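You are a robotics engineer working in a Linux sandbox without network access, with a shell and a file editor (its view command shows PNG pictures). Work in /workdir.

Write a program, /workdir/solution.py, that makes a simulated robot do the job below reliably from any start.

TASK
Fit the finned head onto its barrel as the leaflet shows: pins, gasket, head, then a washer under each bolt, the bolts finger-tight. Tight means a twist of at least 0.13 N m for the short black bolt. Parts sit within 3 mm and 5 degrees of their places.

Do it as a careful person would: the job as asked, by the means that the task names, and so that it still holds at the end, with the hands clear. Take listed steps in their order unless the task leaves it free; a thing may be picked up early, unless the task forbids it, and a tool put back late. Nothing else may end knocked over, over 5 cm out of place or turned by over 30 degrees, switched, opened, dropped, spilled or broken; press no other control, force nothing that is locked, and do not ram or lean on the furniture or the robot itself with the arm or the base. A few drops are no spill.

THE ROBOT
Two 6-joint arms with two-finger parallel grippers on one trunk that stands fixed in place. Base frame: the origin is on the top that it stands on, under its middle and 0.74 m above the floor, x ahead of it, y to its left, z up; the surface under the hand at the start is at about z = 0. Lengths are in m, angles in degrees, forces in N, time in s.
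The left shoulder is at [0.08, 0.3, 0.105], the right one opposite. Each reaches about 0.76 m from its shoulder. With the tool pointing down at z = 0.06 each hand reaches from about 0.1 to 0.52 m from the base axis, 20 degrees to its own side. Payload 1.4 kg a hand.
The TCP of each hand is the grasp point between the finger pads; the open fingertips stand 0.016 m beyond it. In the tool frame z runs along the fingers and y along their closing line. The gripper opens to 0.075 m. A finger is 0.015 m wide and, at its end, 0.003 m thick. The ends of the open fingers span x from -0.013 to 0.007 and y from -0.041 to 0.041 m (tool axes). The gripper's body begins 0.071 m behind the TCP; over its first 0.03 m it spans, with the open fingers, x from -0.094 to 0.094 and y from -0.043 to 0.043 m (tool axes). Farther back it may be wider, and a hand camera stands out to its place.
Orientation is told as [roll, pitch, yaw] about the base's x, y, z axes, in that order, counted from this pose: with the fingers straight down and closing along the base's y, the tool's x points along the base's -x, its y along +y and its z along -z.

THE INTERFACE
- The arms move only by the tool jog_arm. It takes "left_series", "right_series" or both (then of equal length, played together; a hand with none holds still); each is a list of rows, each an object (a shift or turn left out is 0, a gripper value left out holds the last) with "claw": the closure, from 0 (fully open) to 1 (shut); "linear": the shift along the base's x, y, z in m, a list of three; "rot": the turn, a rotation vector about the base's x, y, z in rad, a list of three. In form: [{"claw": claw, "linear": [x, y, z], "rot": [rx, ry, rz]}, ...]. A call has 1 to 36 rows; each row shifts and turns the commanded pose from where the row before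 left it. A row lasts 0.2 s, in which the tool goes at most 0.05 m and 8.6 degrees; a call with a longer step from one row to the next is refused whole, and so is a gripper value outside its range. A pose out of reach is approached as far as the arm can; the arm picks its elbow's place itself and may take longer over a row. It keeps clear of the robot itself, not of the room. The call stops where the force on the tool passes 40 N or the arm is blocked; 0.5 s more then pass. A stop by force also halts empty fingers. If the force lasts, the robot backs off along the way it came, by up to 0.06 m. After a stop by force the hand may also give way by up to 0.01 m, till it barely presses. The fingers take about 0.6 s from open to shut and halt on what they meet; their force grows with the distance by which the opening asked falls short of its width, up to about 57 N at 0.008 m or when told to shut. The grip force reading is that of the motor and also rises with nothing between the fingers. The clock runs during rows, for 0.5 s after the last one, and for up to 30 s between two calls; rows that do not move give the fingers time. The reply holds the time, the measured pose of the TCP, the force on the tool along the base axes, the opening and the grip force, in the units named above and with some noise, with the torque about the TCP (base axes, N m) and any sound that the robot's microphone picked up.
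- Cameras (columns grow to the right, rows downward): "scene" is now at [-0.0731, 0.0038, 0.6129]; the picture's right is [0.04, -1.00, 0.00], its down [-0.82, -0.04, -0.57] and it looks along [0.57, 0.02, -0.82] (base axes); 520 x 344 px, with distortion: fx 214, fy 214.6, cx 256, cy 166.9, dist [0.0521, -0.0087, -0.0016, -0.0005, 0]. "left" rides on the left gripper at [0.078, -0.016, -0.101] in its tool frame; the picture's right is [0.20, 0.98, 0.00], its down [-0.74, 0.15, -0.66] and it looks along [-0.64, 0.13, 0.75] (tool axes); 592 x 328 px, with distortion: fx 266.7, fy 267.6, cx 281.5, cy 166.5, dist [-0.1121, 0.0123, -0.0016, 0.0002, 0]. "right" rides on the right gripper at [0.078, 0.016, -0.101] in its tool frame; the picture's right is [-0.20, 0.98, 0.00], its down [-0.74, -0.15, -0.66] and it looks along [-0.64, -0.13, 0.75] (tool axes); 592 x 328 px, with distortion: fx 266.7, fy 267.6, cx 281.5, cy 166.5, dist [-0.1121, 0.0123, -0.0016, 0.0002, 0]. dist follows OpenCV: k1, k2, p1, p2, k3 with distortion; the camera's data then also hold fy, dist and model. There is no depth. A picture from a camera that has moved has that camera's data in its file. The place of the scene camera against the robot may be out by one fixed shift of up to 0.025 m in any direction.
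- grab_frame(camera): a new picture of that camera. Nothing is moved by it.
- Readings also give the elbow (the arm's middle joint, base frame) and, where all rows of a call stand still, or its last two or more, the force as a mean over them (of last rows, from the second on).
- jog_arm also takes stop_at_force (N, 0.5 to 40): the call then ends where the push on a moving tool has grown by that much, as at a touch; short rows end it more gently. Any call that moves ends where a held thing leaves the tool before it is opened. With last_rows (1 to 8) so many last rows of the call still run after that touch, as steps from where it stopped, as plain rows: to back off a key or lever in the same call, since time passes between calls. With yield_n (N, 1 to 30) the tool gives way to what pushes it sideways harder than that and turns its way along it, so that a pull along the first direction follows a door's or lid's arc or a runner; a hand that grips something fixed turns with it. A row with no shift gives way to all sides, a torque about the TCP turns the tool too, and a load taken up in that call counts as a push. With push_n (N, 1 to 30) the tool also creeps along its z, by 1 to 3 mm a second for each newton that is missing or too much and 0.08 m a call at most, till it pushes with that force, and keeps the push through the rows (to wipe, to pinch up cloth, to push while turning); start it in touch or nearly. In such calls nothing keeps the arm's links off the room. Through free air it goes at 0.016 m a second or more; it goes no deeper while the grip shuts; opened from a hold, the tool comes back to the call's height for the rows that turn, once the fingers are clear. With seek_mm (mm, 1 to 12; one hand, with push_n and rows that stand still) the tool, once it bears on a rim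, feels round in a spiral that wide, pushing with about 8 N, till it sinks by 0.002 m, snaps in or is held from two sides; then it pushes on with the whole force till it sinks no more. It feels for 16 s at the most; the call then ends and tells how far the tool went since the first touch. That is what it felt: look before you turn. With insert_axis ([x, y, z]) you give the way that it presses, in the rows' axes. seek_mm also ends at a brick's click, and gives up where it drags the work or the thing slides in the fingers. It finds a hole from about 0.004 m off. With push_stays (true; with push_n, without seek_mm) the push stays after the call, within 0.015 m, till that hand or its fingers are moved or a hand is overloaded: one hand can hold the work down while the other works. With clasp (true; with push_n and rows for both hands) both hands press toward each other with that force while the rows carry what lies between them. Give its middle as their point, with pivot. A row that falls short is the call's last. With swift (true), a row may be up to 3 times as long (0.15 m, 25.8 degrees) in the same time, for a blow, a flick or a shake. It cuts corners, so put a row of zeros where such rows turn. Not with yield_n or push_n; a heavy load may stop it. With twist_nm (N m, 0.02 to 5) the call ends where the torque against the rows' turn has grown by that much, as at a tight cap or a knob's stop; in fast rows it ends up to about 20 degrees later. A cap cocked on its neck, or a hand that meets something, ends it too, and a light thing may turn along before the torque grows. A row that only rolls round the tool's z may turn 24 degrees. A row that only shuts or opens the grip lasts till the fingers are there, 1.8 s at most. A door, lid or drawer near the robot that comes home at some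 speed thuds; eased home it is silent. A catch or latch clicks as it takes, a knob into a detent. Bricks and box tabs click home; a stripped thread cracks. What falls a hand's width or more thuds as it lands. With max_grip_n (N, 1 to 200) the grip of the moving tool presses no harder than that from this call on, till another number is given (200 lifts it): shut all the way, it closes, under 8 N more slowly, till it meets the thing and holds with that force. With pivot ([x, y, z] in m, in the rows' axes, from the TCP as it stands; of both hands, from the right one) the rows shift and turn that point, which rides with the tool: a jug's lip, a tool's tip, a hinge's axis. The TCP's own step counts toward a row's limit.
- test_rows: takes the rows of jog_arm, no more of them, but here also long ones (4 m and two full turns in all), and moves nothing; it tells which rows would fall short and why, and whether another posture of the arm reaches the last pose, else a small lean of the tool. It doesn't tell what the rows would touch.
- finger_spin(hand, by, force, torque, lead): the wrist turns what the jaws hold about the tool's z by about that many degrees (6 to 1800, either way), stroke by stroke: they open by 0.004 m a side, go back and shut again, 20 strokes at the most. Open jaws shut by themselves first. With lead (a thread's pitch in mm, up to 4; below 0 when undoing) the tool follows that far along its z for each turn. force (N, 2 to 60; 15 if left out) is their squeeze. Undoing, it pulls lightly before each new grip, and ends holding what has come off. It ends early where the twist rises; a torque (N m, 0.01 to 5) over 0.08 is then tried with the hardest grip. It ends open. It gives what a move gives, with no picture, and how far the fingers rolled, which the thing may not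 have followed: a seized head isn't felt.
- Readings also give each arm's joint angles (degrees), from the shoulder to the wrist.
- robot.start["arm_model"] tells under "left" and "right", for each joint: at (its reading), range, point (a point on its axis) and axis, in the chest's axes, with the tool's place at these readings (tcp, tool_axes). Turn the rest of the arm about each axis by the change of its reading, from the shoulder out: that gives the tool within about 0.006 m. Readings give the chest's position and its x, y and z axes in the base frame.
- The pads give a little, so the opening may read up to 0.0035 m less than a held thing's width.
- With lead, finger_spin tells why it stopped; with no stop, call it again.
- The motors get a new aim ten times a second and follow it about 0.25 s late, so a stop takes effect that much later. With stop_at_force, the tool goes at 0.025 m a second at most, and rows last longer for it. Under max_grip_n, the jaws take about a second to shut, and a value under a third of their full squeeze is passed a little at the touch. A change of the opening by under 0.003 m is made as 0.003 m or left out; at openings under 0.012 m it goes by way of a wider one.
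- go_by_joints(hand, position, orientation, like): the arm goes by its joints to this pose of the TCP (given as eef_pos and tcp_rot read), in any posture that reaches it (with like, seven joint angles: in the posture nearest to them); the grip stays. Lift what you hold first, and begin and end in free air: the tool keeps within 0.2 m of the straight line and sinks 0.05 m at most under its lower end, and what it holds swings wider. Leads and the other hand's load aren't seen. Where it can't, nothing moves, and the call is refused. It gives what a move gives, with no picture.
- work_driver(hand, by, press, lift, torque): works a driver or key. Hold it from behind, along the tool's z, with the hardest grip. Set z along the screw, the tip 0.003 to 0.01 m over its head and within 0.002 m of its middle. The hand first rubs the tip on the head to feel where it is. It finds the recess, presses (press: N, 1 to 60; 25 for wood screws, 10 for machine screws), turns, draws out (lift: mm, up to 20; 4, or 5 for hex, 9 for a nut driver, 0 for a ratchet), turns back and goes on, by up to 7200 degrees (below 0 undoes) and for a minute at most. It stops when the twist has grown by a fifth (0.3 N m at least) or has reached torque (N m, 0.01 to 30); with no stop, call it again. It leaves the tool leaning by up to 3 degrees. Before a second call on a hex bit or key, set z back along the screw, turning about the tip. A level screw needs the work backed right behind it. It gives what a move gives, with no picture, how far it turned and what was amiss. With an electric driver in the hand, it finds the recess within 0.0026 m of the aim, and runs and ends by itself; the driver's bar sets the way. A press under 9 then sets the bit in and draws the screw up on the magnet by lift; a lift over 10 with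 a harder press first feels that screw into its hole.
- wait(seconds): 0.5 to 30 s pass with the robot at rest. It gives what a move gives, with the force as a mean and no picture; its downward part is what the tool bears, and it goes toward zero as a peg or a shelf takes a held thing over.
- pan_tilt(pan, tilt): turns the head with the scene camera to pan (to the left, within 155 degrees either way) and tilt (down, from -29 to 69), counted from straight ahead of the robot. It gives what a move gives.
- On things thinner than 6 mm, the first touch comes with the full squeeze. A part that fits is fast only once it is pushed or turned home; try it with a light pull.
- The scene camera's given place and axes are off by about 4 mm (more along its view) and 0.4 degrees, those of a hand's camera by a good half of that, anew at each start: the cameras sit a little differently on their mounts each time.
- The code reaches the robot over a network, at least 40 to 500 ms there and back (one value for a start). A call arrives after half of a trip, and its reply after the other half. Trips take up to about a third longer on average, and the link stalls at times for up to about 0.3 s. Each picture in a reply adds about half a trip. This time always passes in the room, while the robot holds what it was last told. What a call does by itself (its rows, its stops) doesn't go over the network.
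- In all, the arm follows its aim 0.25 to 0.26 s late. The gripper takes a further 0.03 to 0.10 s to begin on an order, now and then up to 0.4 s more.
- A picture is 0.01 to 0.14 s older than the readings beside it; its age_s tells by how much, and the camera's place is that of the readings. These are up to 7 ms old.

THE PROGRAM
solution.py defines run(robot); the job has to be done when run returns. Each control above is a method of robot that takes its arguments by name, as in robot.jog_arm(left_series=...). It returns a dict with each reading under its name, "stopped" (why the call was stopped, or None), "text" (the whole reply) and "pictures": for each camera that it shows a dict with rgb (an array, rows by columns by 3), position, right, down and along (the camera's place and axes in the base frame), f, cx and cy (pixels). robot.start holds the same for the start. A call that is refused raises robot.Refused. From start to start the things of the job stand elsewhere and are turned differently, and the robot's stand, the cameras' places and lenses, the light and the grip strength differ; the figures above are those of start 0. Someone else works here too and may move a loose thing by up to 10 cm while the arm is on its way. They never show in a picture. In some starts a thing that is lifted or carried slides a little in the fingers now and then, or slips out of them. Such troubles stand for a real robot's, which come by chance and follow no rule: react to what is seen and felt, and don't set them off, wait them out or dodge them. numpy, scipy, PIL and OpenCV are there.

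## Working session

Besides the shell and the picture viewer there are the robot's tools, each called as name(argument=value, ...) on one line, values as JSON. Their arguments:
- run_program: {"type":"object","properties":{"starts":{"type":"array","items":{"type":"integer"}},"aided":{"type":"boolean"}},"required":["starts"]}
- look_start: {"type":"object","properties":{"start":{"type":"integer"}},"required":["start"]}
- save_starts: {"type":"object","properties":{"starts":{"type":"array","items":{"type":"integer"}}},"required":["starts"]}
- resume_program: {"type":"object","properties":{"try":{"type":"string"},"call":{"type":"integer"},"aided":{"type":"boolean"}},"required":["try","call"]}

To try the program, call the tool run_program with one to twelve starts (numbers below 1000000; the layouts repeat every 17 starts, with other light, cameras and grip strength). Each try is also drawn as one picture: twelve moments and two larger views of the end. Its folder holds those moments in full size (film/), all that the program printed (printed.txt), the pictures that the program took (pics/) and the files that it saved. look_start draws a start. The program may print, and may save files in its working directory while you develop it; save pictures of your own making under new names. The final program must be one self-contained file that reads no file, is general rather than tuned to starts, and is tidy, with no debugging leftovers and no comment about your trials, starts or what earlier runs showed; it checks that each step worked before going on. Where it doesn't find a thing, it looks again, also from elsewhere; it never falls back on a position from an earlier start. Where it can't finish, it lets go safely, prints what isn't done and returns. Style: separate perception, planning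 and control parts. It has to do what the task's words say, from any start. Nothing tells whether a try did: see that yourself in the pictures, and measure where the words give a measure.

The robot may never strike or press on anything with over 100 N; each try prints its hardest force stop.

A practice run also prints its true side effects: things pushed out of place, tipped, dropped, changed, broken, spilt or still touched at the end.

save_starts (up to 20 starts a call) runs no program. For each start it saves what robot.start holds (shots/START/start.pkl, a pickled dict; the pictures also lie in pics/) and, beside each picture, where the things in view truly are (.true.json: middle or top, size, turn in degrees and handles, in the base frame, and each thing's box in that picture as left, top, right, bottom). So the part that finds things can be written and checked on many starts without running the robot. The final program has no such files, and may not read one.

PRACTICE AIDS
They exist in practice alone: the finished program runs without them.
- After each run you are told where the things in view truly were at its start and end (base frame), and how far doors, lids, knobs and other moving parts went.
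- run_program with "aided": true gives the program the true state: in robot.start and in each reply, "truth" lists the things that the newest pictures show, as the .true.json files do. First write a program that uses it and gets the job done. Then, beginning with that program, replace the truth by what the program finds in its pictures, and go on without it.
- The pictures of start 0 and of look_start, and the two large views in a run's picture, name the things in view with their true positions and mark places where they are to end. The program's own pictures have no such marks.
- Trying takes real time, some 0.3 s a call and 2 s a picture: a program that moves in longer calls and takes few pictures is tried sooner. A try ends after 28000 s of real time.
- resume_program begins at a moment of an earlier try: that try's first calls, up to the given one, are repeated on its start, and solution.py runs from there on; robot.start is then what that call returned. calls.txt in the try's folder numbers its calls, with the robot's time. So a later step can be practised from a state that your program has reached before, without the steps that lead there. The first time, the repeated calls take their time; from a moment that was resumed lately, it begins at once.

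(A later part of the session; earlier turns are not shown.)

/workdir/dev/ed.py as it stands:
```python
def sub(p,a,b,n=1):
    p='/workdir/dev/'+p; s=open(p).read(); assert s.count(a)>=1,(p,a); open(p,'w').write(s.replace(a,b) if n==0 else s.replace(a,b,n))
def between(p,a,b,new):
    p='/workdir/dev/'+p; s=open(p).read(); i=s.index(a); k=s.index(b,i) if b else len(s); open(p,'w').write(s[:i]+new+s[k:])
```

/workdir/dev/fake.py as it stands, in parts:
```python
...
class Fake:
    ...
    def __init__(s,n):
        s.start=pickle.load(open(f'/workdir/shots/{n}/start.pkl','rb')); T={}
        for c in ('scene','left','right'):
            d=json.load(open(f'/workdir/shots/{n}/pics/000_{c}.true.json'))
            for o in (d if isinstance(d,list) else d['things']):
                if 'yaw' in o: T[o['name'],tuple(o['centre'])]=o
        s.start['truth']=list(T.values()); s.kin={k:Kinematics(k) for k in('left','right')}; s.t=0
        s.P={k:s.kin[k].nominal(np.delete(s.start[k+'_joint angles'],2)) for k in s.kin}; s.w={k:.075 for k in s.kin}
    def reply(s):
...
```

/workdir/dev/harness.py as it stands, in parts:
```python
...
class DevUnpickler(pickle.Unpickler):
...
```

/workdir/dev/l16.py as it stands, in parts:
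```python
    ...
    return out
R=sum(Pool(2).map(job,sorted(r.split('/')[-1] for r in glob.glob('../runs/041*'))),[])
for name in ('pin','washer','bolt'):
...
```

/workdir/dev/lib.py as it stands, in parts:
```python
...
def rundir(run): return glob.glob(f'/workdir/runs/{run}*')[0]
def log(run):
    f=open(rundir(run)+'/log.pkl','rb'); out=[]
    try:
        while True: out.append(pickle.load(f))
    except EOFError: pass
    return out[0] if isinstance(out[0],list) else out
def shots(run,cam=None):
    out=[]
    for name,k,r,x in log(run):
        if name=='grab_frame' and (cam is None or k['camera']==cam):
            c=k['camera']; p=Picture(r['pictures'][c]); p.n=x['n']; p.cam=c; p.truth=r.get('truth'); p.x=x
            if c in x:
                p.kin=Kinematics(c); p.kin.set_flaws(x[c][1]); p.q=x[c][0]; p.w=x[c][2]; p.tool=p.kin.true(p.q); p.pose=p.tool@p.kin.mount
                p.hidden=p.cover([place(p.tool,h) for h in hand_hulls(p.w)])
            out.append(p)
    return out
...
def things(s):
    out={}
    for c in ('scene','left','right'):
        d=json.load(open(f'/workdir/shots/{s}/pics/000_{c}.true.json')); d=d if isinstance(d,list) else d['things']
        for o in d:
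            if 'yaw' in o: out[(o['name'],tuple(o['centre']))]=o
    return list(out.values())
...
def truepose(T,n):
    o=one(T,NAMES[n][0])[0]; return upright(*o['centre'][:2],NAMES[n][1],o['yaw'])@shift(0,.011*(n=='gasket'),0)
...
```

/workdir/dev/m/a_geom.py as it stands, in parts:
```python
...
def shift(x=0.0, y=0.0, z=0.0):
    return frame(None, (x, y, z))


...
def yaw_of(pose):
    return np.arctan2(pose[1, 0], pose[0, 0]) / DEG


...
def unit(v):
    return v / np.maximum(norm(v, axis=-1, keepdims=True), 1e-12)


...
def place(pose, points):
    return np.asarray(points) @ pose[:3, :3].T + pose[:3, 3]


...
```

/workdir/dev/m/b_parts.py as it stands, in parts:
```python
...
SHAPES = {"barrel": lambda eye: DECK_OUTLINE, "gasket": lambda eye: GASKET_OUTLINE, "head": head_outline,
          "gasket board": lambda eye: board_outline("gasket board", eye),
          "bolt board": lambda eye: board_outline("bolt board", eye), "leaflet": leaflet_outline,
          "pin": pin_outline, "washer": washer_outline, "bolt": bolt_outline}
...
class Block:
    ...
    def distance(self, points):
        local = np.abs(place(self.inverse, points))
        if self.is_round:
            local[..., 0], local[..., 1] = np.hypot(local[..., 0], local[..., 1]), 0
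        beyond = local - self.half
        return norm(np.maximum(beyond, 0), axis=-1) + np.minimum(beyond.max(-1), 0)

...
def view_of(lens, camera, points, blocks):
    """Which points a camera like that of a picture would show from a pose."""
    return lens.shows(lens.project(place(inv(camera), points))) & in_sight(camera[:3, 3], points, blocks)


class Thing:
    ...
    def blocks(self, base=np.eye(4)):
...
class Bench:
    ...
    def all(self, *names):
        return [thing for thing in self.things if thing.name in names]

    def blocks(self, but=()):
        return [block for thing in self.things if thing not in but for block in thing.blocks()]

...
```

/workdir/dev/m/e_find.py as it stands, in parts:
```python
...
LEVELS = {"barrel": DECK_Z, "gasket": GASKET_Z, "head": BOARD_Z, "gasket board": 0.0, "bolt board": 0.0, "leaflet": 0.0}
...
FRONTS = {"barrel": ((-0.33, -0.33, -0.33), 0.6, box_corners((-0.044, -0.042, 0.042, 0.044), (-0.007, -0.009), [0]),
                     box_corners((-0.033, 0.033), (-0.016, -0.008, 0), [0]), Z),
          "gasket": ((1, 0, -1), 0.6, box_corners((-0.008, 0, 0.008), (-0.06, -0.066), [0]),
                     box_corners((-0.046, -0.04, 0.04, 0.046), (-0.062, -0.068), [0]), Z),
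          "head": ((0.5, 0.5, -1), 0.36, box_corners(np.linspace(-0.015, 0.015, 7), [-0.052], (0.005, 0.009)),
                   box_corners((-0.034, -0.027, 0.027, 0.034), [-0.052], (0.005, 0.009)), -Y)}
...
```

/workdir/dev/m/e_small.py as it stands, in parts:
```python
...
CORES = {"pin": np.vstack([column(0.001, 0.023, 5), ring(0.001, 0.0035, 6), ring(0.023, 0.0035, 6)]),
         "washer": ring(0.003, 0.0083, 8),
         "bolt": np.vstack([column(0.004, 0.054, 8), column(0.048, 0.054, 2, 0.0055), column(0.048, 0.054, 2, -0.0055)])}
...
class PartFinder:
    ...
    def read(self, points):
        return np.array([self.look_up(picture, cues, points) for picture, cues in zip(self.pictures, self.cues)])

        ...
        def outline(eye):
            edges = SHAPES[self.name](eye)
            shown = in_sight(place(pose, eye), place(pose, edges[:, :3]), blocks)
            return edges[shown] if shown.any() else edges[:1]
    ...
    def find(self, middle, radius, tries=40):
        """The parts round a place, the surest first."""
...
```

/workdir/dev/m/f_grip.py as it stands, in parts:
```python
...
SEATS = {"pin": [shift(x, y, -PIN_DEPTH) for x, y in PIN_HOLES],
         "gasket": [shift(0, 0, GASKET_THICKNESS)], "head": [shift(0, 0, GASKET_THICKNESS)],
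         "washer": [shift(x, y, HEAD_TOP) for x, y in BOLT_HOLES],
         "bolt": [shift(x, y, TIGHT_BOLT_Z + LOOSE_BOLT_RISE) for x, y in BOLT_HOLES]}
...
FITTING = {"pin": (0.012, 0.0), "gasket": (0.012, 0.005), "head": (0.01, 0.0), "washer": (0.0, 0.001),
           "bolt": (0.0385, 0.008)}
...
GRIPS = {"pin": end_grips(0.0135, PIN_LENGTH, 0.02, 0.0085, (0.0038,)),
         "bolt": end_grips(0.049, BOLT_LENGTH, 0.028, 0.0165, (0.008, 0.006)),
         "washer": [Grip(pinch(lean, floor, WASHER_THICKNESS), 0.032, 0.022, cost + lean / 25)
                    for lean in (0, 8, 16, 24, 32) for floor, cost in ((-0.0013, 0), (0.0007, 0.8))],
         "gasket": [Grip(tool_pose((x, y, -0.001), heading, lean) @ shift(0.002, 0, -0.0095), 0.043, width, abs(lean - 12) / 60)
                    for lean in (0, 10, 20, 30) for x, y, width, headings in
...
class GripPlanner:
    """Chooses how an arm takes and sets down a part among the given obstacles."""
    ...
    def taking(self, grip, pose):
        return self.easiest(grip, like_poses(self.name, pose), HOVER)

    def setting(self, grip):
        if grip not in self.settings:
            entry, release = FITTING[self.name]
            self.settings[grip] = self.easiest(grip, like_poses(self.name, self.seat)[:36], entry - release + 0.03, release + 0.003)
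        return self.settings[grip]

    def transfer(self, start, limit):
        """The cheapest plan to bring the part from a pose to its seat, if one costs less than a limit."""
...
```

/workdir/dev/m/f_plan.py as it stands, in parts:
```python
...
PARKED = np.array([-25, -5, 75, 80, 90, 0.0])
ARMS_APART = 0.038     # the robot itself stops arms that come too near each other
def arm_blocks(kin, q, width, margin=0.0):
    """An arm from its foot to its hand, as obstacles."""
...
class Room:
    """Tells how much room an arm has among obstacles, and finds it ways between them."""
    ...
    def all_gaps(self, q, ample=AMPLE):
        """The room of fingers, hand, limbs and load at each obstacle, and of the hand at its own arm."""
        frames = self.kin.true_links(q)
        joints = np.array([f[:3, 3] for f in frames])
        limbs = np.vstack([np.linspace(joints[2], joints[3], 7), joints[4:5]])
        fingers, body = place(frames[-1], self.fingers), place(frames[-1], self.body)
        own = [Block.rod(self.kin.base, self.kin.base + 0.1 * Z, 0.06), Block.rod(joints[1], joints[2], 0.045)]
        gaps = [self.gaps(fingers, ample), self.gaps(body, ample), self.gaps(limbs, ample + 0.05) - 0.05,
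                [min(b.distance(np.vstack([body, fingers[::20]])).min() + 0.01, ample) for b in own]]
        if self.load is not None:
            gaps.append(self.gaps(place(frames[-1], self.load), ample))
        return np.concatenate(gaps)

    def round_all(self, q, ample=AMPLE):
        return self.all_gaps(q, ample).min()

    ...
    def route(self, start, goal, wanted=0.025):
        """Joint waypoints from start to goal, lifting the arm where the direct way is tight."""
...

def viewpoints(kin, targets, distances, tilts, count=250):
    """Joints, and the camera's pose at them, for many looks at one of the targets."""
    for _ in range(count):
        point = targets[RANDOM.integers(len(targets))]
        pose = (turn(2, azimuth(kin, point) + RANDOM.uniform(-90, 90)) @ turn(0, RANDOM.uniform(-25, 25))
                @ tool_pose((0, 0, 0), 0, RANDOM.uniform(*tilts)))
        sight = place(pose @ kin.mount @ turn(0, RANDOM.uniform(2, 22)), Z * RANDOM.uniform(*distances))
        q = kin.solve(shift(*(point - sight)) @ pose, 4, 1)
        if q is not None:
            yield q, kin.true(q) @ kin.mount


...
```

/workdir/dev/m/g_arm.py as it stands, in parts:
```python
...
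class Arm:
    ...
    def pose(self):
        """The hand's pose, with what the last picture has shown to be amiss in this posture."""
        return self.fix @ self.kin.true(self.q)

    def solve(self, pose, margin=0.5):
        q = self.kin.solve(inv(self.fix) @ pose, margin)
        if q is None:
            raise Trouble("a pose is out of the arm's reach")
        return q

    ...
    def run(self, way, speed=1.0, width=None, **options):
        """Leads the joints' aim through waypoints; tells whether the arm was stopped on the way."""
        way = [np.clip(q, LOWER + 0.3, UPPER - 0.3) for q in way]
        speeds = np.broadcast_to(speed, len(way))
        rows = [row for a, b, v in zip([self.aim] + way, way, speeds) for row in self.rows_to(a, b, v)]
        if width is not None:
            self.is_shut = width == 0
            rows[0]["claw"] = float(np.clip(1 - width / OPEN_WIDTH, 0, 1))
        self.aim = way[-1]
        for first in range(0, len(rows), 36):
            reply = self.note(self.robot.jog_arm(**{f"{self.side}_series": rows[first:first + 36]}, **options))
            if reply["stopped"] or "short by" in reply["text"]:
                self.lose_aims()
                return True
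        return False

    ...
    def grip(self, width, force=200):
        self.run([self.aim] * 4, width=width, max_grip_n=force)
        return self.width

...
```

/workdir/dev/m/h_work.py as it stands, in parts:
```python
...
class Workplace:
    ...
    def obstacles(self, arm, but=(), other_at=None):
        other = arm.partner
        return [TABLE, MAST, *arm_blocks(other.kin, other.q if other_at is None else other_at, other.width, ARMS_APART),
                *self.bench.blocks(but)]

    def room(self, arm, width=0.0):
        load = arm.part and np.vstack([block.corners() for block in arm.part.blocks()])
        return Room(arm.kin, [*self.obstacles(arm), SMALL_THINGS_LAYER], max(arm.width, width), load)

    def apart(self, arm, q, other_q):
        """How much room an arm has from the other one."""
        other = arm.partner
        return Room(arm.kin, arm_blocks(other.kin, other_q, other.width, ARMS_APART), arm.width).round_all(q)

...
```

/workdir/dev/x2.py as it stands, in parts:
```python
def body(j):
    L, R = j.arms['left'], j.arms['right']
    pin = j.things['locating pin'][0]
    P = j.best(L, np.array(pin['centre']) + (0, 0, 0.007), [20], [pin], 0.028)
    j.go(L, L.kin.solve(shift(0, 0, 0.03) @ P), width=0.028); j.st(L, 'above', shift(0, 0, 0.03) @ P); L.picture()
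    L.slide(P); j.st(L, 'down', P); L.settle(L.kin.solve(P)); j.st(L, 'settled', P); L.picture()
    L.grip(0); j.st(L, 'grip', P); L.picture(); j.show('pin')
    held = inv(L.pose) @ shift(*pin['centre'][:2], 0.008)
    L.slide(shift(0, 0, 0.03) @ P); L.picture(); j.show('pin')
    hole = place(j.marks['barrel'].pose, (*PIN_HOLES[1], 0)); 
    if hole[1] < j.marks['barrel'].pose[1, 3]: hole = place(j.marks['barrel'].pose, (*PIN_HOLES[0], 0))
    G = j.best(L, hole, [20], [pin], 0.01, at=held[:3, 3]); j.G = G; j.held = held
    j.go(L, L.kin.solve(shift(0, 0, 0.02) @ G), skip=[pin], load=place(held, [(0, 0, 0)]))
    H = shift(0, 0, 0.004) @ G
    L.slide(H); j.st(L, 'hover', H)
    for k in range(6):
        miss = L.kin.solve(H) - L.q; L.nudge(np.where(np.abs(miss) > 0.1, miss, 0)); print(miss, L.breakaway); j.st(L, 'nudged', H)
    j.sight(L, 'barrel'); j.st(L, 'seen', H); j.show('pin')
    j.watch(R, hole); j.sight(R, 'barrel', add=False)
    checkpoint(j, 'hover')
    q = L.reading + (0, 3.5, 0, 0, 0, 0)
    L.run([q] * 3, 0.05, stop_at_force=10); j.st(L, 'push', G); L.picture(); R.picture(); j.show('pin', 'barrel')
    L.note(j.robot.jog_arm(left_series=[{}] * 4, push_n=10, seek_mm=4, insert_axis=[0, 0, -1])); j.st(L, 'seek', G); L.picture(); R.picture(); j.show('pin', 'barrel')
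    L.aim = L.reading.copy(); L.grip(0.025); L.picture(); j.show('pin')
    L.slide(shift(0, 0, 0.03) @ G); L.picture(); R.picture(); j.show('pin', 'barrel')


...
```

```bash
cd /workdir/dev; cat > t1.py <<'E'
from lib import *
import re
for run in sorted(r.split('/')[-1] for r in glob.glob('../runs/041*')):
    for name,k,r,x in log(run)[1:]:
        if name!='grab_frame' and (r.get('stopped') or 'short by' in r['text']):
            t=r['text']; i=t.find('short by'); s=[a for a in ('left','right') if a+'_series' in k or k.get('hand')==a][0]
            if 'seek_mm' in k: continue
            print(run[-2:],x['n'],s,len(k.get(s+'_series',[])),(r['stopped'] or t[max(0,i-80):i+150].replace('\n',' '))[:200],r[s+'_joint angles'])
E
python3 t1.py
```

```text
35 267 left 12 stopped in row 7 (left hand): the held thing left the tool; the commanded pose is now the measured one [47.0, 19.4, 0.0, 67.9, 75.3, 89.5, -0.4]
37 119 left 12 stopped in row 10 (left hand): the held thing left the tool; the commanded pose is now the measured one [-8.6, -2.1, 0.0, 114.0, 69.4, 90.7, -2.7]
37 207 right 12 stopped in row 9 (right hand): the held thing left the tool; the commanded pose is now the measured one [62.3, 1.6, 0.0, 100.5, 82.6, 113.2, 112.4]
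38 218 left 12 stopped in row 5 (left hand): the held thing left the tool; the commanded pose is now the measured one [49.6, 14.0, 0.0, 80.6, 63.1, 89.5, 1.6]
39 491 left 12 stopped in row 12 (left hand): the held thing left the tool; the commanded pose is now the measured one [42.2, 22.3, 0.0, 70.4, 75.4, 67.8, -59.7]
40 211 right 12 stopped in row 5 (right hand): the held thing left the tool; the commanded pose is now the measured one [41.1, 24.3, 0.0, 65.9, 63.3, 90.6, -1.3]
42 413 right 12 stopped in row 7 (right hand): the held thing left the tool; the commanded pose is now the measured one [-0.6, 26.1, 0.0, 86.2, 75.7, 90.7, -4.5]
42 677 left 12 stopped in row 12 (left hand): the held thing left the tool; the commanded pose is now the measured one [50.3, 4.9, 0.0, 91.9, 73.3, 83.1, -55.0]
44 114 left 13 hed as far as the arm can: row 10 (row 10: the arm would meet the robot's body; short by 0.015 m and 6.0 degrees) right_eef_pos: [0.3232, -0.4219, 0.2805] right_tcp_rot: [0.2, -30.4, -24.8] right_wris [-3.1, -58.3, 0.0, 150.0, 61.7, 17.8, -74.0]
46 103 left 12 stopped in row 5 (left hand): the force on the tool passed its limit at 49 N (the readings are from after the stop); the commanded pose is now the measured one [-60.1, 45.5, 0.0, 90.5, 89.4, 49.0, 34.8]
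47 393 right 36 as far as the arm can: row 6 (row 6: joint 4 at its end (1 is at the shoulder); short by 0.01 m and 2.0 degrees) right joints allow a turn about the tool's z of: [0.0, 0.0] chest position: [0.0, 0.0,  [99.6, -42.1, 0.0, 80.9, 84.9, 130.7, 42.1]
47 485 left 12 stopped in row 12 (left hand): the held thing left the tool; the commanded pose is now the measured one [39.5, 18.9, 0.0, 74.5, 71.5, 70.3, -58.4]
```

```bash
cd /workdir/dev; cat > t2.py <<'E'
from lib import *
# things that moved with no hand near
for run in sorted(r.split('/')[-1] for r in glob.glob('../runs/041*')):
    seen={}; hands=[]
    for name,k,r,x in log(run):
        if 'left_eef_pos' in r: hands+= [r['left_eef_pos'],r['right_eef_pos']]
        for o in r.get('truth') or []:
            if 'yaw' not in o: continue
            c=np.array(o['centre']); K=seen.setdefault(o['name'],[])
            if not K or min(norm(c-e) for e in K)>.004:
                if x.get('n',0)>52 and norm(np.array(hands[-16:])-c,axis=1).min()>.075 and c[2]<.06: print(run[-2:],x['n'],o['name'],c*1e3,o['yaw'],o['tilt'],'nearest old %.0f'%(min(norm(c-e) for e in K)*1e3) if K else 'new')
                K.append(c)
E
python3 t2.py
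```

```text
(no output)
```

```bash
cd /workdir/dev; cat > t1.py <<'E'
from lib import *
L=log('041_start47')
for name,k,r,x in L[1:]:
    if x['n'] in (392,393,394): 
        print(x['n'],name,'q',x['right'][0],'aim',x['right'][3]); 
        if x['n']==393: t=r['text']; print(t[t.find('out of reach')-60:][:400])
for run,n in (('041_start39',491),('041_start42',677),('041_start47',485)):
    for name,k,r,x in log(run)[1:]:
        if n-4<=x['n']<=n+1 and name!='grab_frame': print(run[-2:],x['n'],name,r['left_tcp_rot'],r['left_gripper_width'],r['left_gripper_force'],r['left_wrist_torque'],k.get('max_grip_n'),len(k.get('left_series',[])))
E
python3 t1.py;  f(){ awk -v a=$2 -v b=$3 '/^\[[0-9]/{n=substr($1,2)+0} n>=a&&n<=b' ../runs/041_start$1/out.txt | sed 's/ c[0-9]*\]/]/; s/  */ /g' | cut -c1-150; echo; }; f 39 487 512; f 37 116 230 | grep -v "own fit"
```

```text
392 wait q [ 87.74 -19.27  90.45  81.12 122.48  35.24] aim [ 87.44 -19.41  90.57  81.01 122.92  34.9 ]
393 jog_arm q [ 87.74 -19.27  90.45  81.12 122.48  35.24] aim [20.24 42.53 54.33 74.42 88.42 17.87]
130.7, 42.1]
right_elbow: [0.086, -0.455, 0.301]
right hand out of reach, approached as far as the arm can: row 6 (row 6: joint 4 at its end (1 is at the shoulder); short by 0.01 m and 2.0 degrees)
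right joints allow a turn about the tool's z of: [0.0, 0.0]
chest position: [0.0, 0.0, 0.1052]
chest axes: [[1.0, 0.0, 0.0], [0.0, 1.0, 0.0], [0.0, 0.0, 1.0]]
head pan, tilt: [0.0, 55.0]
394 go_by_joints q [ 99.45 -42.1   80.95  84.86 130.71  42.02] aim [ 99.58 -42.25  80.75  84.82 130.74  42.07]
39 487 jog_arm [-0.7, -21.9, -102.8] 0.016 22.5 [0.08, 0.1, 0.05] 25 12
39 488 jog_arm [-2.0, -18.6, 16.3] 0.0309 0.0 [-0.06, 0.0, -0.01] 200 12
39 489 jog_arm [-0.8, -23.2, -103.4] 0.0161 21.2 [-0.04, 0.01, 0.13] 25 12
39 490 jog_arm [-2.2, -18.7, 16.5] 0.0311 0.0 [0.0, 0.02, -0.03] 200 12
39 491 jog_arm [-0.5, -25.1, -104.1] 0.0 45.1 [0.03, 0.0, 0.03] 25 12
39 492 jog_arm [-0.5, -25.2, -104.2] 0.012 0.1 [-0.05, 0.01, -0.01] 200 4
42 673 jog_arm [4.1, -8.2, -105.2] 0.0185 25.0 [0.03, -0.14, 0.05] 25 12
42 674 jog_arm [-2.9, -9.2, 13.9] 0.0315 0.1 [-0.03, 0.0, -0.01] 200 12
42 675 jog_arm [4.1, -8.4, -104.5] 0.0161 21.9 [-0.08, -0.12, 0.15] 25 12
42 676 jog_arm [-2.8, -9.4, 13.9] 0.0311 0.1 [0.02, 0.0, -0.04] 200 12
42 677 jog_arm [4.2, -11.2, -106.2] 0.0 41.0 [-0.01, 0.02, 0.0] 25 12
42 678 jog_arm [4.2, -11.2, -106.3] 0.012 0.1 [-0.03, 0.03, 0.01] 200 4
47 481 jog_arm [-3.6, -22.0, 22.1] 0.0309 0.2 [-0.02, 0.03, 0.02] None 4
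47 482 jog_arm [3.2, -21.6, -100.4] 0.016 21.4 [0.12, 0.14, 0.04] 25 12
47 483 jog_arm [-4.5, -21.6, 21.0] 0.0309 0.1 [-0.04, -0.01, -0.01] 200 12
47 484 jog_arm [-3.9, -21.8, 22.4] 0.0309 0.1 [0.0, 0.0, -0.03] None 4
47 485 jog_arm [3.3, -24.4, -101.3] 0.008 0.1 [-0.01, -0.01, 0.05] 25 12
47 486 jog_arm [2.7, -24.9, -101.4] 0.0201 0.0 [-0.01, 0.03, 0.0] 200 4
[487 1035s] stroke 1560 w 0.016 Tz 0.05 [-1.07 -3.26 -0.15] F [-0.3 -0.1 -0.2]
[489 1043s] stroke 1680 w 0.0161 Tz 0.13 [-2.93 -9.16 -0.67] F [-2. -1.9 0.5]
 [stop] 491 jog_arm stopped in row 12 (left hand): the held thing left the tool; the commanded pose is now the measured one
trying again, because the arm was stopped in a turn
 at [('persist', 2494), ('tighten', 2455), ('sweep', 1758)]
[494 1056s] SPIN left cost 1.2 20 120.0
[499 1070s] twist 0.0 0.016
[500 1071s] twist 0.42 0.016
[504 1077s] inspect bolt score 0.33 shown 1.00 [-0.69 -0.44 -0.29 0.35 -0.27 -0. ] {vs true [-1.6 -0.5 0.7] tilt 0}
[505 1079s] CHECKPOINT s13 call 505
[505 1079s] ===== 13 spin 2
[505 1079s] SPIN left cost 0.9 13 120.0
[509 1090s] stroke 120 w 0.0163 Tz 0.05 [-0.21 -0.41 0.54] F [-0.6 0.8 0.2]
[512 1099s] stroke 240 w 0.016 Tz 0.06 [-0.32 -2.39 0. ] F [-1.4 -2.4 1.2]

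[116 273s] look gasket score 0.93 shown 0.92 [-0. 0.1 -0.25 0.05 -0.09 -0.02]
[117 276s] at grip [ 0.54 -0.83 0.28 0.06 -0.01 -0.2 ] F [0.6 0.1 0.7]
[118 278s] gripped 0.0291
 [stop] 119 jog_arm stopped in row 10 (left hand): the held thing left the tool; the commanded pose is now the measured one
trying again, because the arm was stopped in a straight move
 at [('persist', 2494), ('fit_part', 2413), ('fetch', 2212), ('take', 2173), ('rise', 1689), ('slide', 1681)]
[128 298s] register 4 1086 score 0.86 [ 2.79 -0.54 -1.62 -0.65 -0.18 0.1 ]
[130 302s] PLAN gasket left cost 0.4 at [268.59 373.28 23.97] tilt 0 -> 0
[132 305s] look gasket score 0.92 shown 0.92 [ 0.03 -0.13 0.16 -0.08 -0.07 0.07]
[134 308s] look gasket score 0.92 shown 0.93 [-0.05 -0.15 0.11 0.18 0.11 0.04]
[137 314s] at grip [ 0.73 0.4 0.48 0.2 0.01 -0.5 ] F [-0.5 0.6 -1.3]
[138 316s] gripped 0.0289
[141 325s] view merit 1.48 sight [ 0.2 0.24 -0.16]
[144 332s] measure gasket score 0.79 shown 0.74 [ 0.87 0.46 0.44 -0.24 0.32 0.03] {vs true [-0.4 -0.1 0.5] tilt 4}
[150 340s] measure gasket score 0.79 shown 0.74 [ 0.73 -0.32 0.57 -0.06 -0.01 -0.11] {vs true [-0.4 0.3 1.3] tilt 1}
[150 340s] miss [-0.52 -0.75 -0.92 0.57 -0.72 0.12] {vs true [-0.4 0.3 1.3] tilt 1}
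[155 345s] measure gasket score 0.78 shown 0.73 [ 1.01 -0.13 0.84 -0.06 0.05 -0.09] {vs true [-0.2 0.5 0.9] tilt 1}
[155 345s] miss [ 0.16 0.03 -0.5 0.52 -0.78 -0.21] {vs true [-0.2 0.5 0.9] tilt 1}
[156 349s] lowered to 7.9 F [-1.7 2.3 3. ] [0.05 0.01] 0.0286
[161 354s] inspect gasket score 0.85 shown 1.00 [-0.47 0.21 1.2 0.5 -0.4 0.06] {vs true [-0.4 0.8 1.3] tilt 0}
[162 356s] CHECKPOINT s3 call 162
[162 356s] ===== 3 head 0
[162 356s] PLAN head right cost 0.9 at [214.91 -81.95 35.52] tilt 25 -> 25
[166 372s] look head score 0.86 shown 0.84 [ 0.57 -0.42 -0.51 -0.19 -0.18 0.04]
[168 375s] look head score 0.79 shown 0.90 [ 0.11 0.13 0.05 -0.1 -0.07 -0.24]
[171 381s] at grip [-0.03 0.28 0.34 -0.09 0.21 1.22] F [0.2 0.5 0.8]
[172 382s] gripped 0.0273
trying again, because no place to look from
 at [('persist', 2494), ('fit_part', 2415), ('fit_in', 2298), ('post_watcher', 2235), ('view_stack', 1969), ('go_to_best', 1900)]
[185 409s] PLAN head right cost 1.5 at [215.21 -82.67 36.04] tilt 26 -> 25
[186 409s] look head score 0.83 shown 0.81 [ 0.2 0.44 -0.73 1.04 -0.39 -0.97]
[188 412s] look head score 0.75 shown 0.88 [ 0.16 0.23 0.08 -0.09 0.01 -0.32]
[190 416s] at grip [-0. 0.21 0.6 0.16 -0.01 -0.92] F [-0.1 -0.4 0. ]
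[191 418s] gripped 0.0273
trying again, because no place to look from
 at [('persist', 2494), ('fit_part', 2415), ('fit_in', 2298), ('post_watcher', 2235), ('view_stack', 1969), ('go_to_best', 1900)]
[201 440s] PLAN head right cost 2.3 at [215.59 -81.68 35.66] tilt 25 -> 25
[202 440s] look head score 0.86 shown 0.81 [ 0.56 -0.09 -0.53 0.37 -0.43 0.94]
[204 443s] look head score 0.77 shown 0.88 [ 0.05 0.4 0.21 0.02 0.07 -0.23]
[205 446s] at grip [-0.23 -0.07 0.38 0.29 0.24 -0.25] F [-0.2 0.3 -0.3]
[206 448s] gripped 0.0273
 [stop] 207 jog_arm stopped in row 9 (right hand): the held thing left the tool; the commanded pose is now the measured one
trying again, because the arm was stopped in a straight move
 at [('persist', 2494), ('fit_part', 2413), ('fetch', 2212), ('take', 2173), ('rise', 1689), ('slide', 1681)]
trying again, because no free way for the arm
 at [('persist', 2493), ('recover', 2373), ('lose', 2126), ('find_again', 1948), ('park', 1811), ('go', 1802), ('route', 1294)]
Traceback (most recent call last):
 File "solution.py", line 2493, in persist
 self.recover()
 ~~~~~~~~~~~~^^
 File "solution.py", line 2373, in recover
 self.lose(part, (self.last_seen[part.name] + part.middle) / 2)
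 ~~~~~~~~~^^^^^^^^^^^^^^^^^^^^^^^^^^^^^^^^^^^^^^^^^^^^^^^^^^^^^
 File "solution.py", line 2126, in lose
 self.find_again(part)
 ~~~~~~~~~~~~~~~^^^^^^
 File "solution.py", line 1948, in find_again
 self.park(arm)
 ~~~~~~~~~^^^^^
 File "solution.py", line 1811, in park
 self.go(arm, PARKED)
 ~~~~~~~^^^^^^^^^^^^^
 File "solution.py", line 1802, in go
 way = self.room(arm, width).route(arm.q, q)
 File "solution.py", line 1294, in route
 raise Trouble("no free way for the arm")
<run_path>.Trouble: no free way for the arm

During handling of the above exception, another exception occurred:

Traceback (most recent call last):
 File "solution.py", line 2588, in dev_run
 try: body(job)
 ~~~~^^^^^
 File "solution.py", line 2626, in body
 j.look_at_hands(); j.persist(j.survey); checkpoint(j, 's0'); dev_steps(j)
 ~~~~~~~~~^^^
 File "solution.py", line 2619, in dev_steps
 else: j.persist(j.fit_part, n, k, tries=8)
 ~~~~~~~~~^^^^^^^^^^^^^^^^^^^^^^^^^^^
 File "solution.py", line 2497, in persist
 dev_retry(True) # DEV
 ~~~~~~~~~^^^^^^
 File "solution.py", line 2611, in dev_retry
 assert DEV['retries'] <= DEV.get('allow', 4), 'too many retries'
 ^^^^^^^^^^^^^^^^^^^^^^^^^^^^^^^^^^^^^
AssertionError: too many retries
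[210 454s] end; real 775 s
```

```bash
cd /workdir/dev; cat > off.py <<'E'
# offline access to checkpoints
exec(open('/workdir/dev/lib.py').read())
_say=say
exec(open('/workdir/dev/harness.py').read())
def say(*a): print('  ',*a)
def dev_miss(p): return ''
def load(run,ck):
    j=DevUnpickler(open(rundir(run)+'/ck_%s.pkl'%ck,'rb')).load()
    j.arms[0].partner,j.arms[1].partner=j.arms[::-1]
    return j
def state(j,run,n):
    x=[l[3] for l in log(run)[1:] if l[3]['n']==n][0]
    for a in j.arms: a.reading=x[a.side][0].copy(); a.play=np.zeros(6); a.width=x[a.side][2]
    return x
E
cat > t1.py <<'E'
exec(open('off.py').read())
for run,ck,name,hole,n in (('041_start37','s3','head',0,174),('041_start42','s8','bolt',0,None),('041_start44','s1','pin',1,None)):
    j=load(run,ck)
    if n is None:
        import re; t=open(rundir(run)+'/out.txt').read(); n=int(re.findall(r'\[(\d+) ',t[:t.index('no place to look')])[-1])+2
    x=state(j,run,n); print(run,n,[(a.side,a.q) for a in j.arms],j.bench['barrel'].pose[:3,3])
    part,plan=j.plan(name,SEATS[name][hole]); arm=plan.arm; w=arm.partner; j.bench.things.remove(part); part.pose=plan.held; arm.part=part
    hand=shift(0,0,FITTING[name][0]+.004)@plan.goal@inv(part.pose); postures=[arm.kin.solve(shift(0,0,up)@hand,0) for up in (0,.025)]; print('posture',postures[0])
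    V=j.posts.get(w) or list(viewpoints(w.kin,[j.bench['barrel'].pose[:3,3]+.03*Z],(.16,.39),(-5,45),1000)); room=j.room(w)
    A=np.array([(room.round_all(q),min(min(j.apart(w,q,o),j.apart(arm,o,q)) for o in postures)) for q,_ in V])
    print(len(V),'room>.021',(A[:,0]>.021).sum(),'allowed',(A[:,1]>.022).sum(),'both',((A[:,0]>.021)&(A[:,1]>.022)).sum(),'best',np.sort(A.min(1))[-5:]*1e3, 'here',room.round_all(w.q))
    ok=[q for (q,_),a in zip(V,A) if a[0]>.021 and a[1]>.022]; r=0
    for q in ok[:20]:
        try: room.route(w.q,q,.021); r+=1
        except Trouble: pass
    print('routes',r,'of',len(ok[:20]))
E
python3 t1.py
```

```text
041_start37 174 [('left', array([-24.78,  -5.09,  75.14,  79.77,  90.49,   0.18])), ('right', array([ 62.52,   2.62, 101.32,  81.97, 113.39, 110.54]))] [0.22 0.11 0.09]
   PLAN head right cost 0.9  at [214.91 -81.95  35.52] tilt 25 -> 25
posture [ 66.09  31.14  55.25  75.29  69.5  -49.63]
171 room>.021 33 allowed 0 both 0 best [-11.56  -9.2   -6.11  -1.18   8.89] here 0.07
routes 0 of 0
041_start42 270 [('left', array([-24.8 ,  -5.39,  75.19,  79.88,  90.32,   0.32])), ('right', array([ 32.39,   2.82, 100.98,  53.96,  91.67,   1.06]))] [0.25 0.06 0.09]
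   PLAN bolt right cost 0.4  at [ 350.52 -115.3    36.69] tilt 25 -> 25
posture [67.64 21.93 62.31 73.55 90.26 -0.93]
284 room>.021 170 allowed 0 both 0 best [-5.61 -3.07 -2.69  0.32  0.57] here 0.07
routes 0 of 0
041_start44 134 [('left', array([-24.84,  -4.82,  74.71,  80.29,  89.85,  -0.45])), ('right', array([ 79.67,  42.99,  50.98,  58.95, 102.53,  23.47]))] [0.3  0.07 0.09]
   PLAN pin left cost 0.4  at [249.84 281.86  20.27] tilt 5 -> 5
posture [37.59 11.76 91.22 71.81 89.98  3.26]
304 room>.021 264 allowed 88 both 68 best [70. 70. 70. 70. 70.] here 0.0030694794478604848
routes 17 of 20
```

```bash
cd /workdir/dev; cat > e7.py <<'E'
from ed import *
sub('m/f_plan.py','''def viewpoints(kin, targets, distances, tilts, count=250):''','''def viewpoints(kin, targets, distances, tilts, count=250, swing=90):''')
sub('m/f_plan.py','''RANDOM.uniform(-90, 90)''','''RANDOM.uniform(-swing, swing)''')
sub('m/f_plan.py','''        gaps = [self.gaps(fingers, ample), self.gaps(body, ample), self.gaps(limbs, ample + 0.05) - 0.05,
                [min(b.distance(np.vstack([body, fingers[::20]])).min() + 0.01, ample) for b in own]]''','''        outreach = place(inv(frames[1]), joints[4])[0] - 0.02     # the wrist keeps off the first joint's axis
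        gaps = [self.gaps(fingers, ample), self.gaps(body, ample), self.gaps(limbs, ample + 0.05) - 0.05,
                [min(b.distance(np.vstack([body, fingers[::20]])).min() + 0.01, ample) for b in own], [min(outreach, ample)]]''')
E
python3 e7.py; cat > t1.py <<'E'
exec(open('off.py').read())
def say(*a): pass
from multiprocessing import Pool
def job(run):
    j=load(run,'s0'); out=[]; B=j.bench['barrel']; VV={}
    for a in j.arms: a.reading=PARKED.copy()
    for w in j.arms:
        room=j.room(w); c=[B.pose[:3,3]+.03*Z]
        VV[w]=[[v for v in V if room.round_all(v[0])>.03] for V in (viewpoints(w.kin,c,(.16,.39),(-5,45),1000),viewpoints(w.kin,c,(.16,.42),(-15,55),2500,150))]
    stack,others=place(B.pose,B.outline(Z)[::8,:3]),j.bench.blocks([B])
    for name,hole in (('pin',0),('gasket',0),('head',0),('bolt',0),('bolt',2)):
        try: part,plan=j.plan(name,SEATS[name][hole])
        except Trouble: out.append(name+' none'); continue
        arm=plan.arm; w=arm.partner; goal=B.pose@SEATS[name][hole] if plan.is_detour else plan.goal
        if plan.is_detour: continue
        hand=shift(0,0,FITTING[name][0]+.004)@plan.goal@inv(plan.held); postures=[arm.kin.solve(shift(0,0,up)@hand,0) for up in (0,.025)]
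        marks=place(hand@plan.held,SHAPES[name](Z)[::8,:3] if name in FRONTS else CORES[name][:3]); cover=arm_blocks(arm.kin,postures[0],.02)+j.bench.blocks([part])
        def merit(camera):
            sight=marks.mean(0)-camera[:3,3]
            return 2*view_of(w.lens,camera,marks,cover).mean()+2*min(view_of(w.lens,camera,stack,others).mean(),.85)-4*max(norm(sight),.17)-2*abs(unit(sight)[2]+.65)
        res=[]
        for V in VV[w]:
            R=sorted(((merit(c),i) for i,(q,c) in enumerate(V)),reverse=True)
            res.append(next((m for m,i in R if all(min(j.apart(w,V[i][0],o),j.apart(arm,o,V[i][0]))>.022 for o in postures)),-9))
        out.append('%s%s %.1f/%.1f'%(name[0],arm.side[0],*res))
    return run[-2:],B.pose[:2,3]*1e3,out
for r in Pool(2).imap(job,sorted(r.split('/')[-1] for r in glob.glob('../runs/041*'))): print(*r)
E
time python3 t1.py
```

```text
35 [331.58 -25.05] ['pl 1.9/1.9', 'gl 1.7/1.7', 'hr 1.5/1.3', 'br 2.1/2.0', 'br 2.1/2.0']
36 [355.91  72.3 ] ['pl 1.9/1.9', 'gl 1.8/1.9', 'hr 1.6/1.7', 'br 2.3/2.4']
37 [216.67 114.81] ['pl 1.6/1.7', 'gl 1.5/1.5', 'hr -9.0/-9.0', 'br 2.5/1.8', 'br 0.5/1.8']
38 [349.39  34.57] ['pl 2.0/2.0', 'gl 1.6/1.4', 'hr 1.7/1.7', 'br 2.1/2.2', 'br 2.1/2.2']
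39 [318.55  73.68] ['pl 1.7/1.9', 'gl 2.0/2.1', 'hr 1.6/1.7', 'br 2.2/2.1', 'br 2.1/2.0']
40 [352.37  22.95] ['pl 1.7/1.9', 'gl 2.0/2.0', 'hr 1.6/1.6', 'br 2.0/2.1', 'br 2.0/1.9']
41 [271.99  69.99] ['pl 1.9/2.0', 'gl 2.2/2.2', 'hr 1.6/1.6', 'br 1.5/1.9', 'br 1.9/2.0']
42 [249.19  57.33] ['pl 1.9/1.9', 'gl 1.3/1.1', 'hr 1.5/1.5', 'br -9.0/-0.7', 'br 2.0/1.9']
43 [291.91  70.62] ['pl 1.8/1.9', 'gl 1.1/1.2', 'head none', 'br 1.8/1.4', 'br 1.9/1.9']
44 [304.1   71.01] ['pl 1.8/1.8', 'gl 2.1/2.0', 'hr 1.7/1.7', 'br 2.2/2.1', 'br 1.9/-9.0']
46 [367.81  39.26] ['pl 1.7/1.8', 'gl 1.9/2.0', 'hr 1.5/1.6', 'br 2.1/2.1', 'br 2.1/2.1']
47 [315.64  10.62] ['pl 1.7/1.8', 'gl 2.2/2.2', 'hr 1.6/1.5', 'br 2.1/2.2', 'br 2.5/2.3']
real	1m51.435s
user	3m11.863s
sys	0m0.250s
```

```bash
cd /workdir/dev; cat > t1.py <<'E'
exec(open('off.py').read())
for run,ck,name,hole,n in (('041_start37','s3','head',0,174),('041_start42','s8','bolt',0,270)):
    j=load(run,ck)
    for a in j.arms: a.reading=PARKED.copy()
    part,plan=j.plan(name,SEATS[name][hole]); arm=plan.arm; w=arm.partner
    o=GripPlanner(w,name,j.bench['barrel'].pose@SEATS[name][hole],j.obstacles(w,[part],PARKED)).transfer(part.pose,25); print('other arm',o and o.cost)
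    hand=shift(0,0,FITTING[name][0]+.004)@plan.goal@inv(plan.held); q0=arm.kin.solve(hand,0); print('posture',q0)
    room=j.room(w); V=[v for v in viewpoints(w.kin,[j.bench['barrel'].pose[:3,3]+.03*Z],(.16,.42),(-15,55),2500,150) if room.round_all(v[0])>.021]
    R=sorted(((min(j.apart(w,q,q0),j.apart(arm,q0,q)),i) for i,(q,_) in enumerate(V)),reverse=True)
    for g,i in R[:3]:
        q=V[i][0]; print('%.0f'%(g*1e3),q,V[i][1][:3,3]*1e3); print((Room(arm.kin,arm_blocks(w.kin,q,w.width,ARMS_APART),arm.width).all_gaps(q0)[:27].reshape(3,9)*1e3).round())
    print('parked',j.apart(arm,q0,PARKED))
j=load('041_start43','s2')
for a in j.arms: a.reading=PARKED.copy()
print([(t.name,(t.pose[:3,3]*1e3).round(),round(yaw_of(t.pose))) for t in j.bench.things if t.name in LEVELS])
E
python3 t1.py
```

```text
   PLAN head right cost 0.9  at [214.91 -81.95  35.52] tilt 25 -> 25
other arm None
posture [ 66.09  31.14  55.25  75.29  69.5  -49.63]
-13 [ 83.38 -51.04 120.09  78.18 118.39  49.84] [ -2.5  225.   224.05]
[[ 70.  70.  70.  70.  63.  26.  16.  19.  27.]
 [ 70.  70.  70.  67.  17. -13.  -7.  13.  28.]
 [ 70.  70.  70.  70.  38.  33.  57.  70.  70.]]
-14 [ 61.84 -46.13 110.97  80.99  98.27 -25.87] [ 95.77 318.49 267.23]
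[[ 70.  70.  70.  70.  70.  31.  17.  16.  17.]
 [ 70.  70.  70.  70.  26.  -8. -14.  -4.   9.]
 [ 70.  70.  70.  70.  17.   4.  31.  52.  66.]]
-24 [ 28.97 -46.19 117.04  82.18  69.97   7.23] [ 19.98 256.61 257.55]
[[ 70.  70.  70.  70.  46.  13.  15.  24.  35.]
 [ 70.  70.  70.  61.   7. -24.  -9.  13.  30.]
 [ 70.  70.  70.  70.  17.  22.  56.  70.  70.]]
parked 0.07
   PLAN bolt right cost 0.4  at [ 350.52 -115.3    36.69] tilt 25 -> 25
other arm 0.6747059976273697
posture [67.64 21.93 62.31 73.55 90.26 -0.93]
40 [123.97 -23.73 127.47  75.69 143.82 107.8 ] [-51.79 131.89 127.38]
[[70. 70. 70. 70. 55. 42. 61. 68. 70.]
 [70. 70. 70. 70. 54. 46. 68. 70. 70.]
 [70. 70. 70. 70. 70. 70. 70. 70. 70.]]
12 [108.89 -55.71 132.39  66.45 128.36  74.22] [-20.73 198.48 181.65]
[[70. 70. 70. 70. 31. 22. 37. 52. 58.]
 [70. 70. 70. 70. 29. 22. 45. 65. 70.]
 [70. 70. 70. 70. 50. 64. 70. 70. 70.]]
1 [  5.62 -38.56 117.52  80.69  56.01 -94.36] [213.04 350.9  215.41]
[[70. 70. 70. 70. 39. 22. 43. 57. 67.]
 [70. 70. 70. 56.  4. 13. 45. 69. 70.]
 [70. 70. 70. 70. 57. 70. 70. 70. 70.]]
parked 0.07
[('barrel', array([292.,  71.,  90.]), 112), ('gasket', array([275., 378.,  24.]), -89), ('head', array([ 250., -141.,    8.]), -90), ('gasket board', array([263., 342.,  -0.]), -89), ('bolt board', array([ 270., -196.,   -0.]), -90), ('leaflet', array([513.,   7.,   0.]), -87)]
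```

look_start(start=43)

```text
time_s: 0.0
left_eef_pos: [0.3967, 0.2938, 0.117]
left_tcp_rot: [-0.6, 0.3, 0.3]
left_wrist_force: [-0.2, -0.1, 0.6]
left_wrist_torque: [-0.03, -0.04, -0.04]
left_gripper_width: 0.075
left_gripper_force: 0.1
left_joint angles: [0.6, 24.7, 0.0, 76.3, 79.3, 89.4, 0.9]
left_elbow: [0.19, 0.2988, 0.3449]
right_eef_pos: [0.3977, -0.2945, 0.1247]
right_tcp_rot: [0.6, 0.6, -0.2]
right_wrist_force: [0.1, -0.7, -0.4]
right_wrist_torque: [0.02, 0.01, 0.01]
right_gripper_width: 0.075
right_gripper_force: 0.1
right_joint angles: [0.5, 25.3, 0.0, 73.7, 81.6, 89.3, 0.7]
right_elbow: [0.1931, -0.2991, 0.3441]
chest position: [-0.0, -0.0001, 0.1049]
chest axes: [[1.0, 0.0, 0.0], [0.0, 1.0, 0.0], [0.0, 0.0, 1.0]]
head pan, tilt: [18.2, 65.8]
pictures: runs/042_start43/pics/000_scene.png, runs/042_start43/pics/000_right.png, runs/042_start43/pics/000_left.png
```

View /workdir/runs/042_start43/pics/000_scene.png

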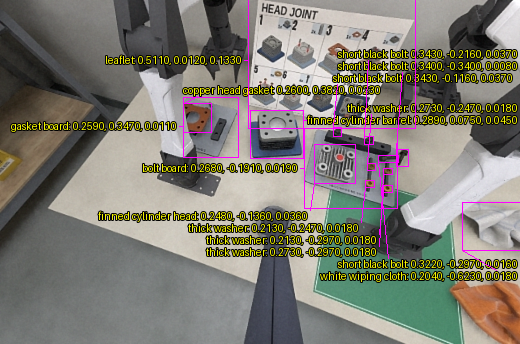

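```bash
cd /workdir/dev; cat > t1.py <<'E'
exec(open('off.py').read())
j=load('041_start43','s2')
for a in j.arms: a.reading=PARKED.copy()
part=j.bench['head']; goal=j.bench['barrel'].pose@SEATS['head'][0]
for arm in j.arms:
    P=GripPlanner(arm,'head',goal,j.obstacles(arm,[part],PARKED))
    for g in GRIPS['head']:
        t,s=P.taking(g,part.pose)[0],P.setting(g)[0]
        if np.isfinite(t) or np.isfinite(s):
            q=arm.kin.solve(part.pose@g.pose,-20); q2=arm.kin.solve(goal@g.pose,-20)
            if g.cost<.06: print(arm.side,'%.2f %.2f'%(t,s),None if q is None else q.round(),None if q2 is None else q2.round())
for s in range(17):
    T=things(s); b,h,g=[truepose(T,n) if one(T,NAMES[n][0]) else np.eye(4) for n in ('barrel','head','gasket')]
    print(s,(b[:2,3]*1e3).round(),round(yaw_of(b)),'head',(h[:2,3]*1e3).round(),round(yaw_of(h)),'gasket',(g[:2,3]*1e3).round(),round(yaw_of(g)))
E
python3 t1.py
```

```text
left 0.12 inf [ 64.  35.  73.  50.  80. -29.] None
left 0.01 inf [ 66.  34.  75.  47.  87. -14.] None
left 0.00 inf [67. 34. 75. 47. 93.  0.] None
left 0.02 inf [ 68.  35.  73.  50. 100.  15.] None
left 0.06 inf [ 69.  37.  69.  55. 106.  30.] None
left 0.12 inf [ 70.  40.  63.  62. 111.  46.] None
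left inf 0.16 None [ 39.   5.  94.  69.  69. -63.]
left inf 0.09 None [ 40.   2.  98.  63.  74. -46.]
left inf 0.04 None [ 41.  -0. 100.  58.  80. -30.]
left inf 0.01 None [ 43.  -1. 102.  56.  86. -15.]
left inf 0.00 None [ 45.  -2. 102.  56.  94.   0.]
left inf 0.02 None [ 47.  -1. 101.  58. 100.  16.]
left inf 0.07 None [ 48.   1.  98.  62. 106.  31.]
left inf 0.12 None [ 49.   4.  95.  67. 111.  48.]
left inf 0.21 None [ 50.   8.  90.  74. 114.  64.]
left 0.16 inf [ 63.  41.  62.  64.  70. -61.] None
left 0.26 inf [ 63.  37.  69.  56.  74. -45.] None
right 0.62 inf [ 48.   1. 118.  70. 112. 111.] [ 54.  42.  41.  95.  63. -88.]
right 0.31 inf [ 49.  -3. 121.  63. 113.  95.] None
right 0.26 inf [ 49.  -7. 125.  56. 113.  78.] None
right 0.23 inf [ 48. -11. 129.  50. 110.  61.] None
right 0.22 inf [ 47. -14. 132.  45. 106.  44.] None
right 0.21 inf [ 45. -17. 134.  41. 100.  28.] None
right 0.22 inf [ 42. -18. 135.  38.  94.  12.] None
right 0.22 inf [ 40. -19. 135.  38.  86.  -4.] None
right 0.22 inf [ 38. -18. 135.  39.  79. -20.] None
right 0.23 inf [ 36. -16. 133.  42.  73. -36.] None
right 0.24 inf [ 34. -13. 130.  47.  68. -53.] None
right 0.27 inf [ 33.  -9. 127.  53.  64. -70.] None
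right 0.31 inf [ 33.  -5. 123.  60.  63. -87.] None
right 0.36 inf [  33.   -1.  119.   67.   64. -103.] [ 63.  41.  42.  94. 113.  86.]
right inf 0.06 None [ 61.  26.  67.  66. 104.  37.]
right inf 0.02 None [60. 24. 71. 61. 98. 22.]
right inf 0.00 None [59. 23. 73. 59. 91.  7.]
right inf 0.01 None [57. 23. 73. 59. 84. -8.]
right inf 0.04 None [ 56.  24.  71.  61.  78. -23.]
right inf 0.09 None [ 55.  26.  67.  66.  72. -38.]
0 [321.  64.] -163 head [ 279. -151.] 166 gasket [390. 336.] -89
1 [326. -23.] 143 head [ 354. -233.] -90 gasket [371. 249.] -92
2 [347.  69.] -68 head [ 258. -133.] 36 gasket [330. 339.] -90
3 [218. 115.] 164 head [216. -82.] -2 gasket [266. 376.] -83
4 [340.  33.] -178 head [ 264. -157.] 32 gasket [307. 289.] -76
5 [316.  70.] -106 head [ 313. -145.] -94 gasket [342. 377.] -82
6 [358.  19.] -90 head [ 277. -178.] 123 gasket [378. 281.] -81
7 [277.  73.] 18 head [ 187. -126.] 117 gasket [280. 339.] -90
8 [243.  57.] 97 head [ 223. -151.] -162 gasket [283. 340.] -95
9 [289.  75.] 112 head [ 248. -136.] -90 gasket [271. 382.] -89
10 [308.  69.] -90 head [ 231. -118.] -66 gasket [328. 384.] -80
11 [293.  21.] 158 head [ 232. -185.] -114 gasket [320. 279.] -89
12 [358.  36.] -83 head [ 301. -145.] -100 gasket [378. 292.] -88
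13 [318.  15.] 3 head [ 274. -164.] -133 gasket [376. 311.] -82
14 [406.  87.] -91 head [ 350. -154.] 164 gasket [359. 372.] -78
15 [333. -34.] -74 head [ 231. -237.] -54 gasket [316. 238.] -87
16 [325.  96.] 88 head [293. -94.] -38 gasket [380. 339.] -90
```

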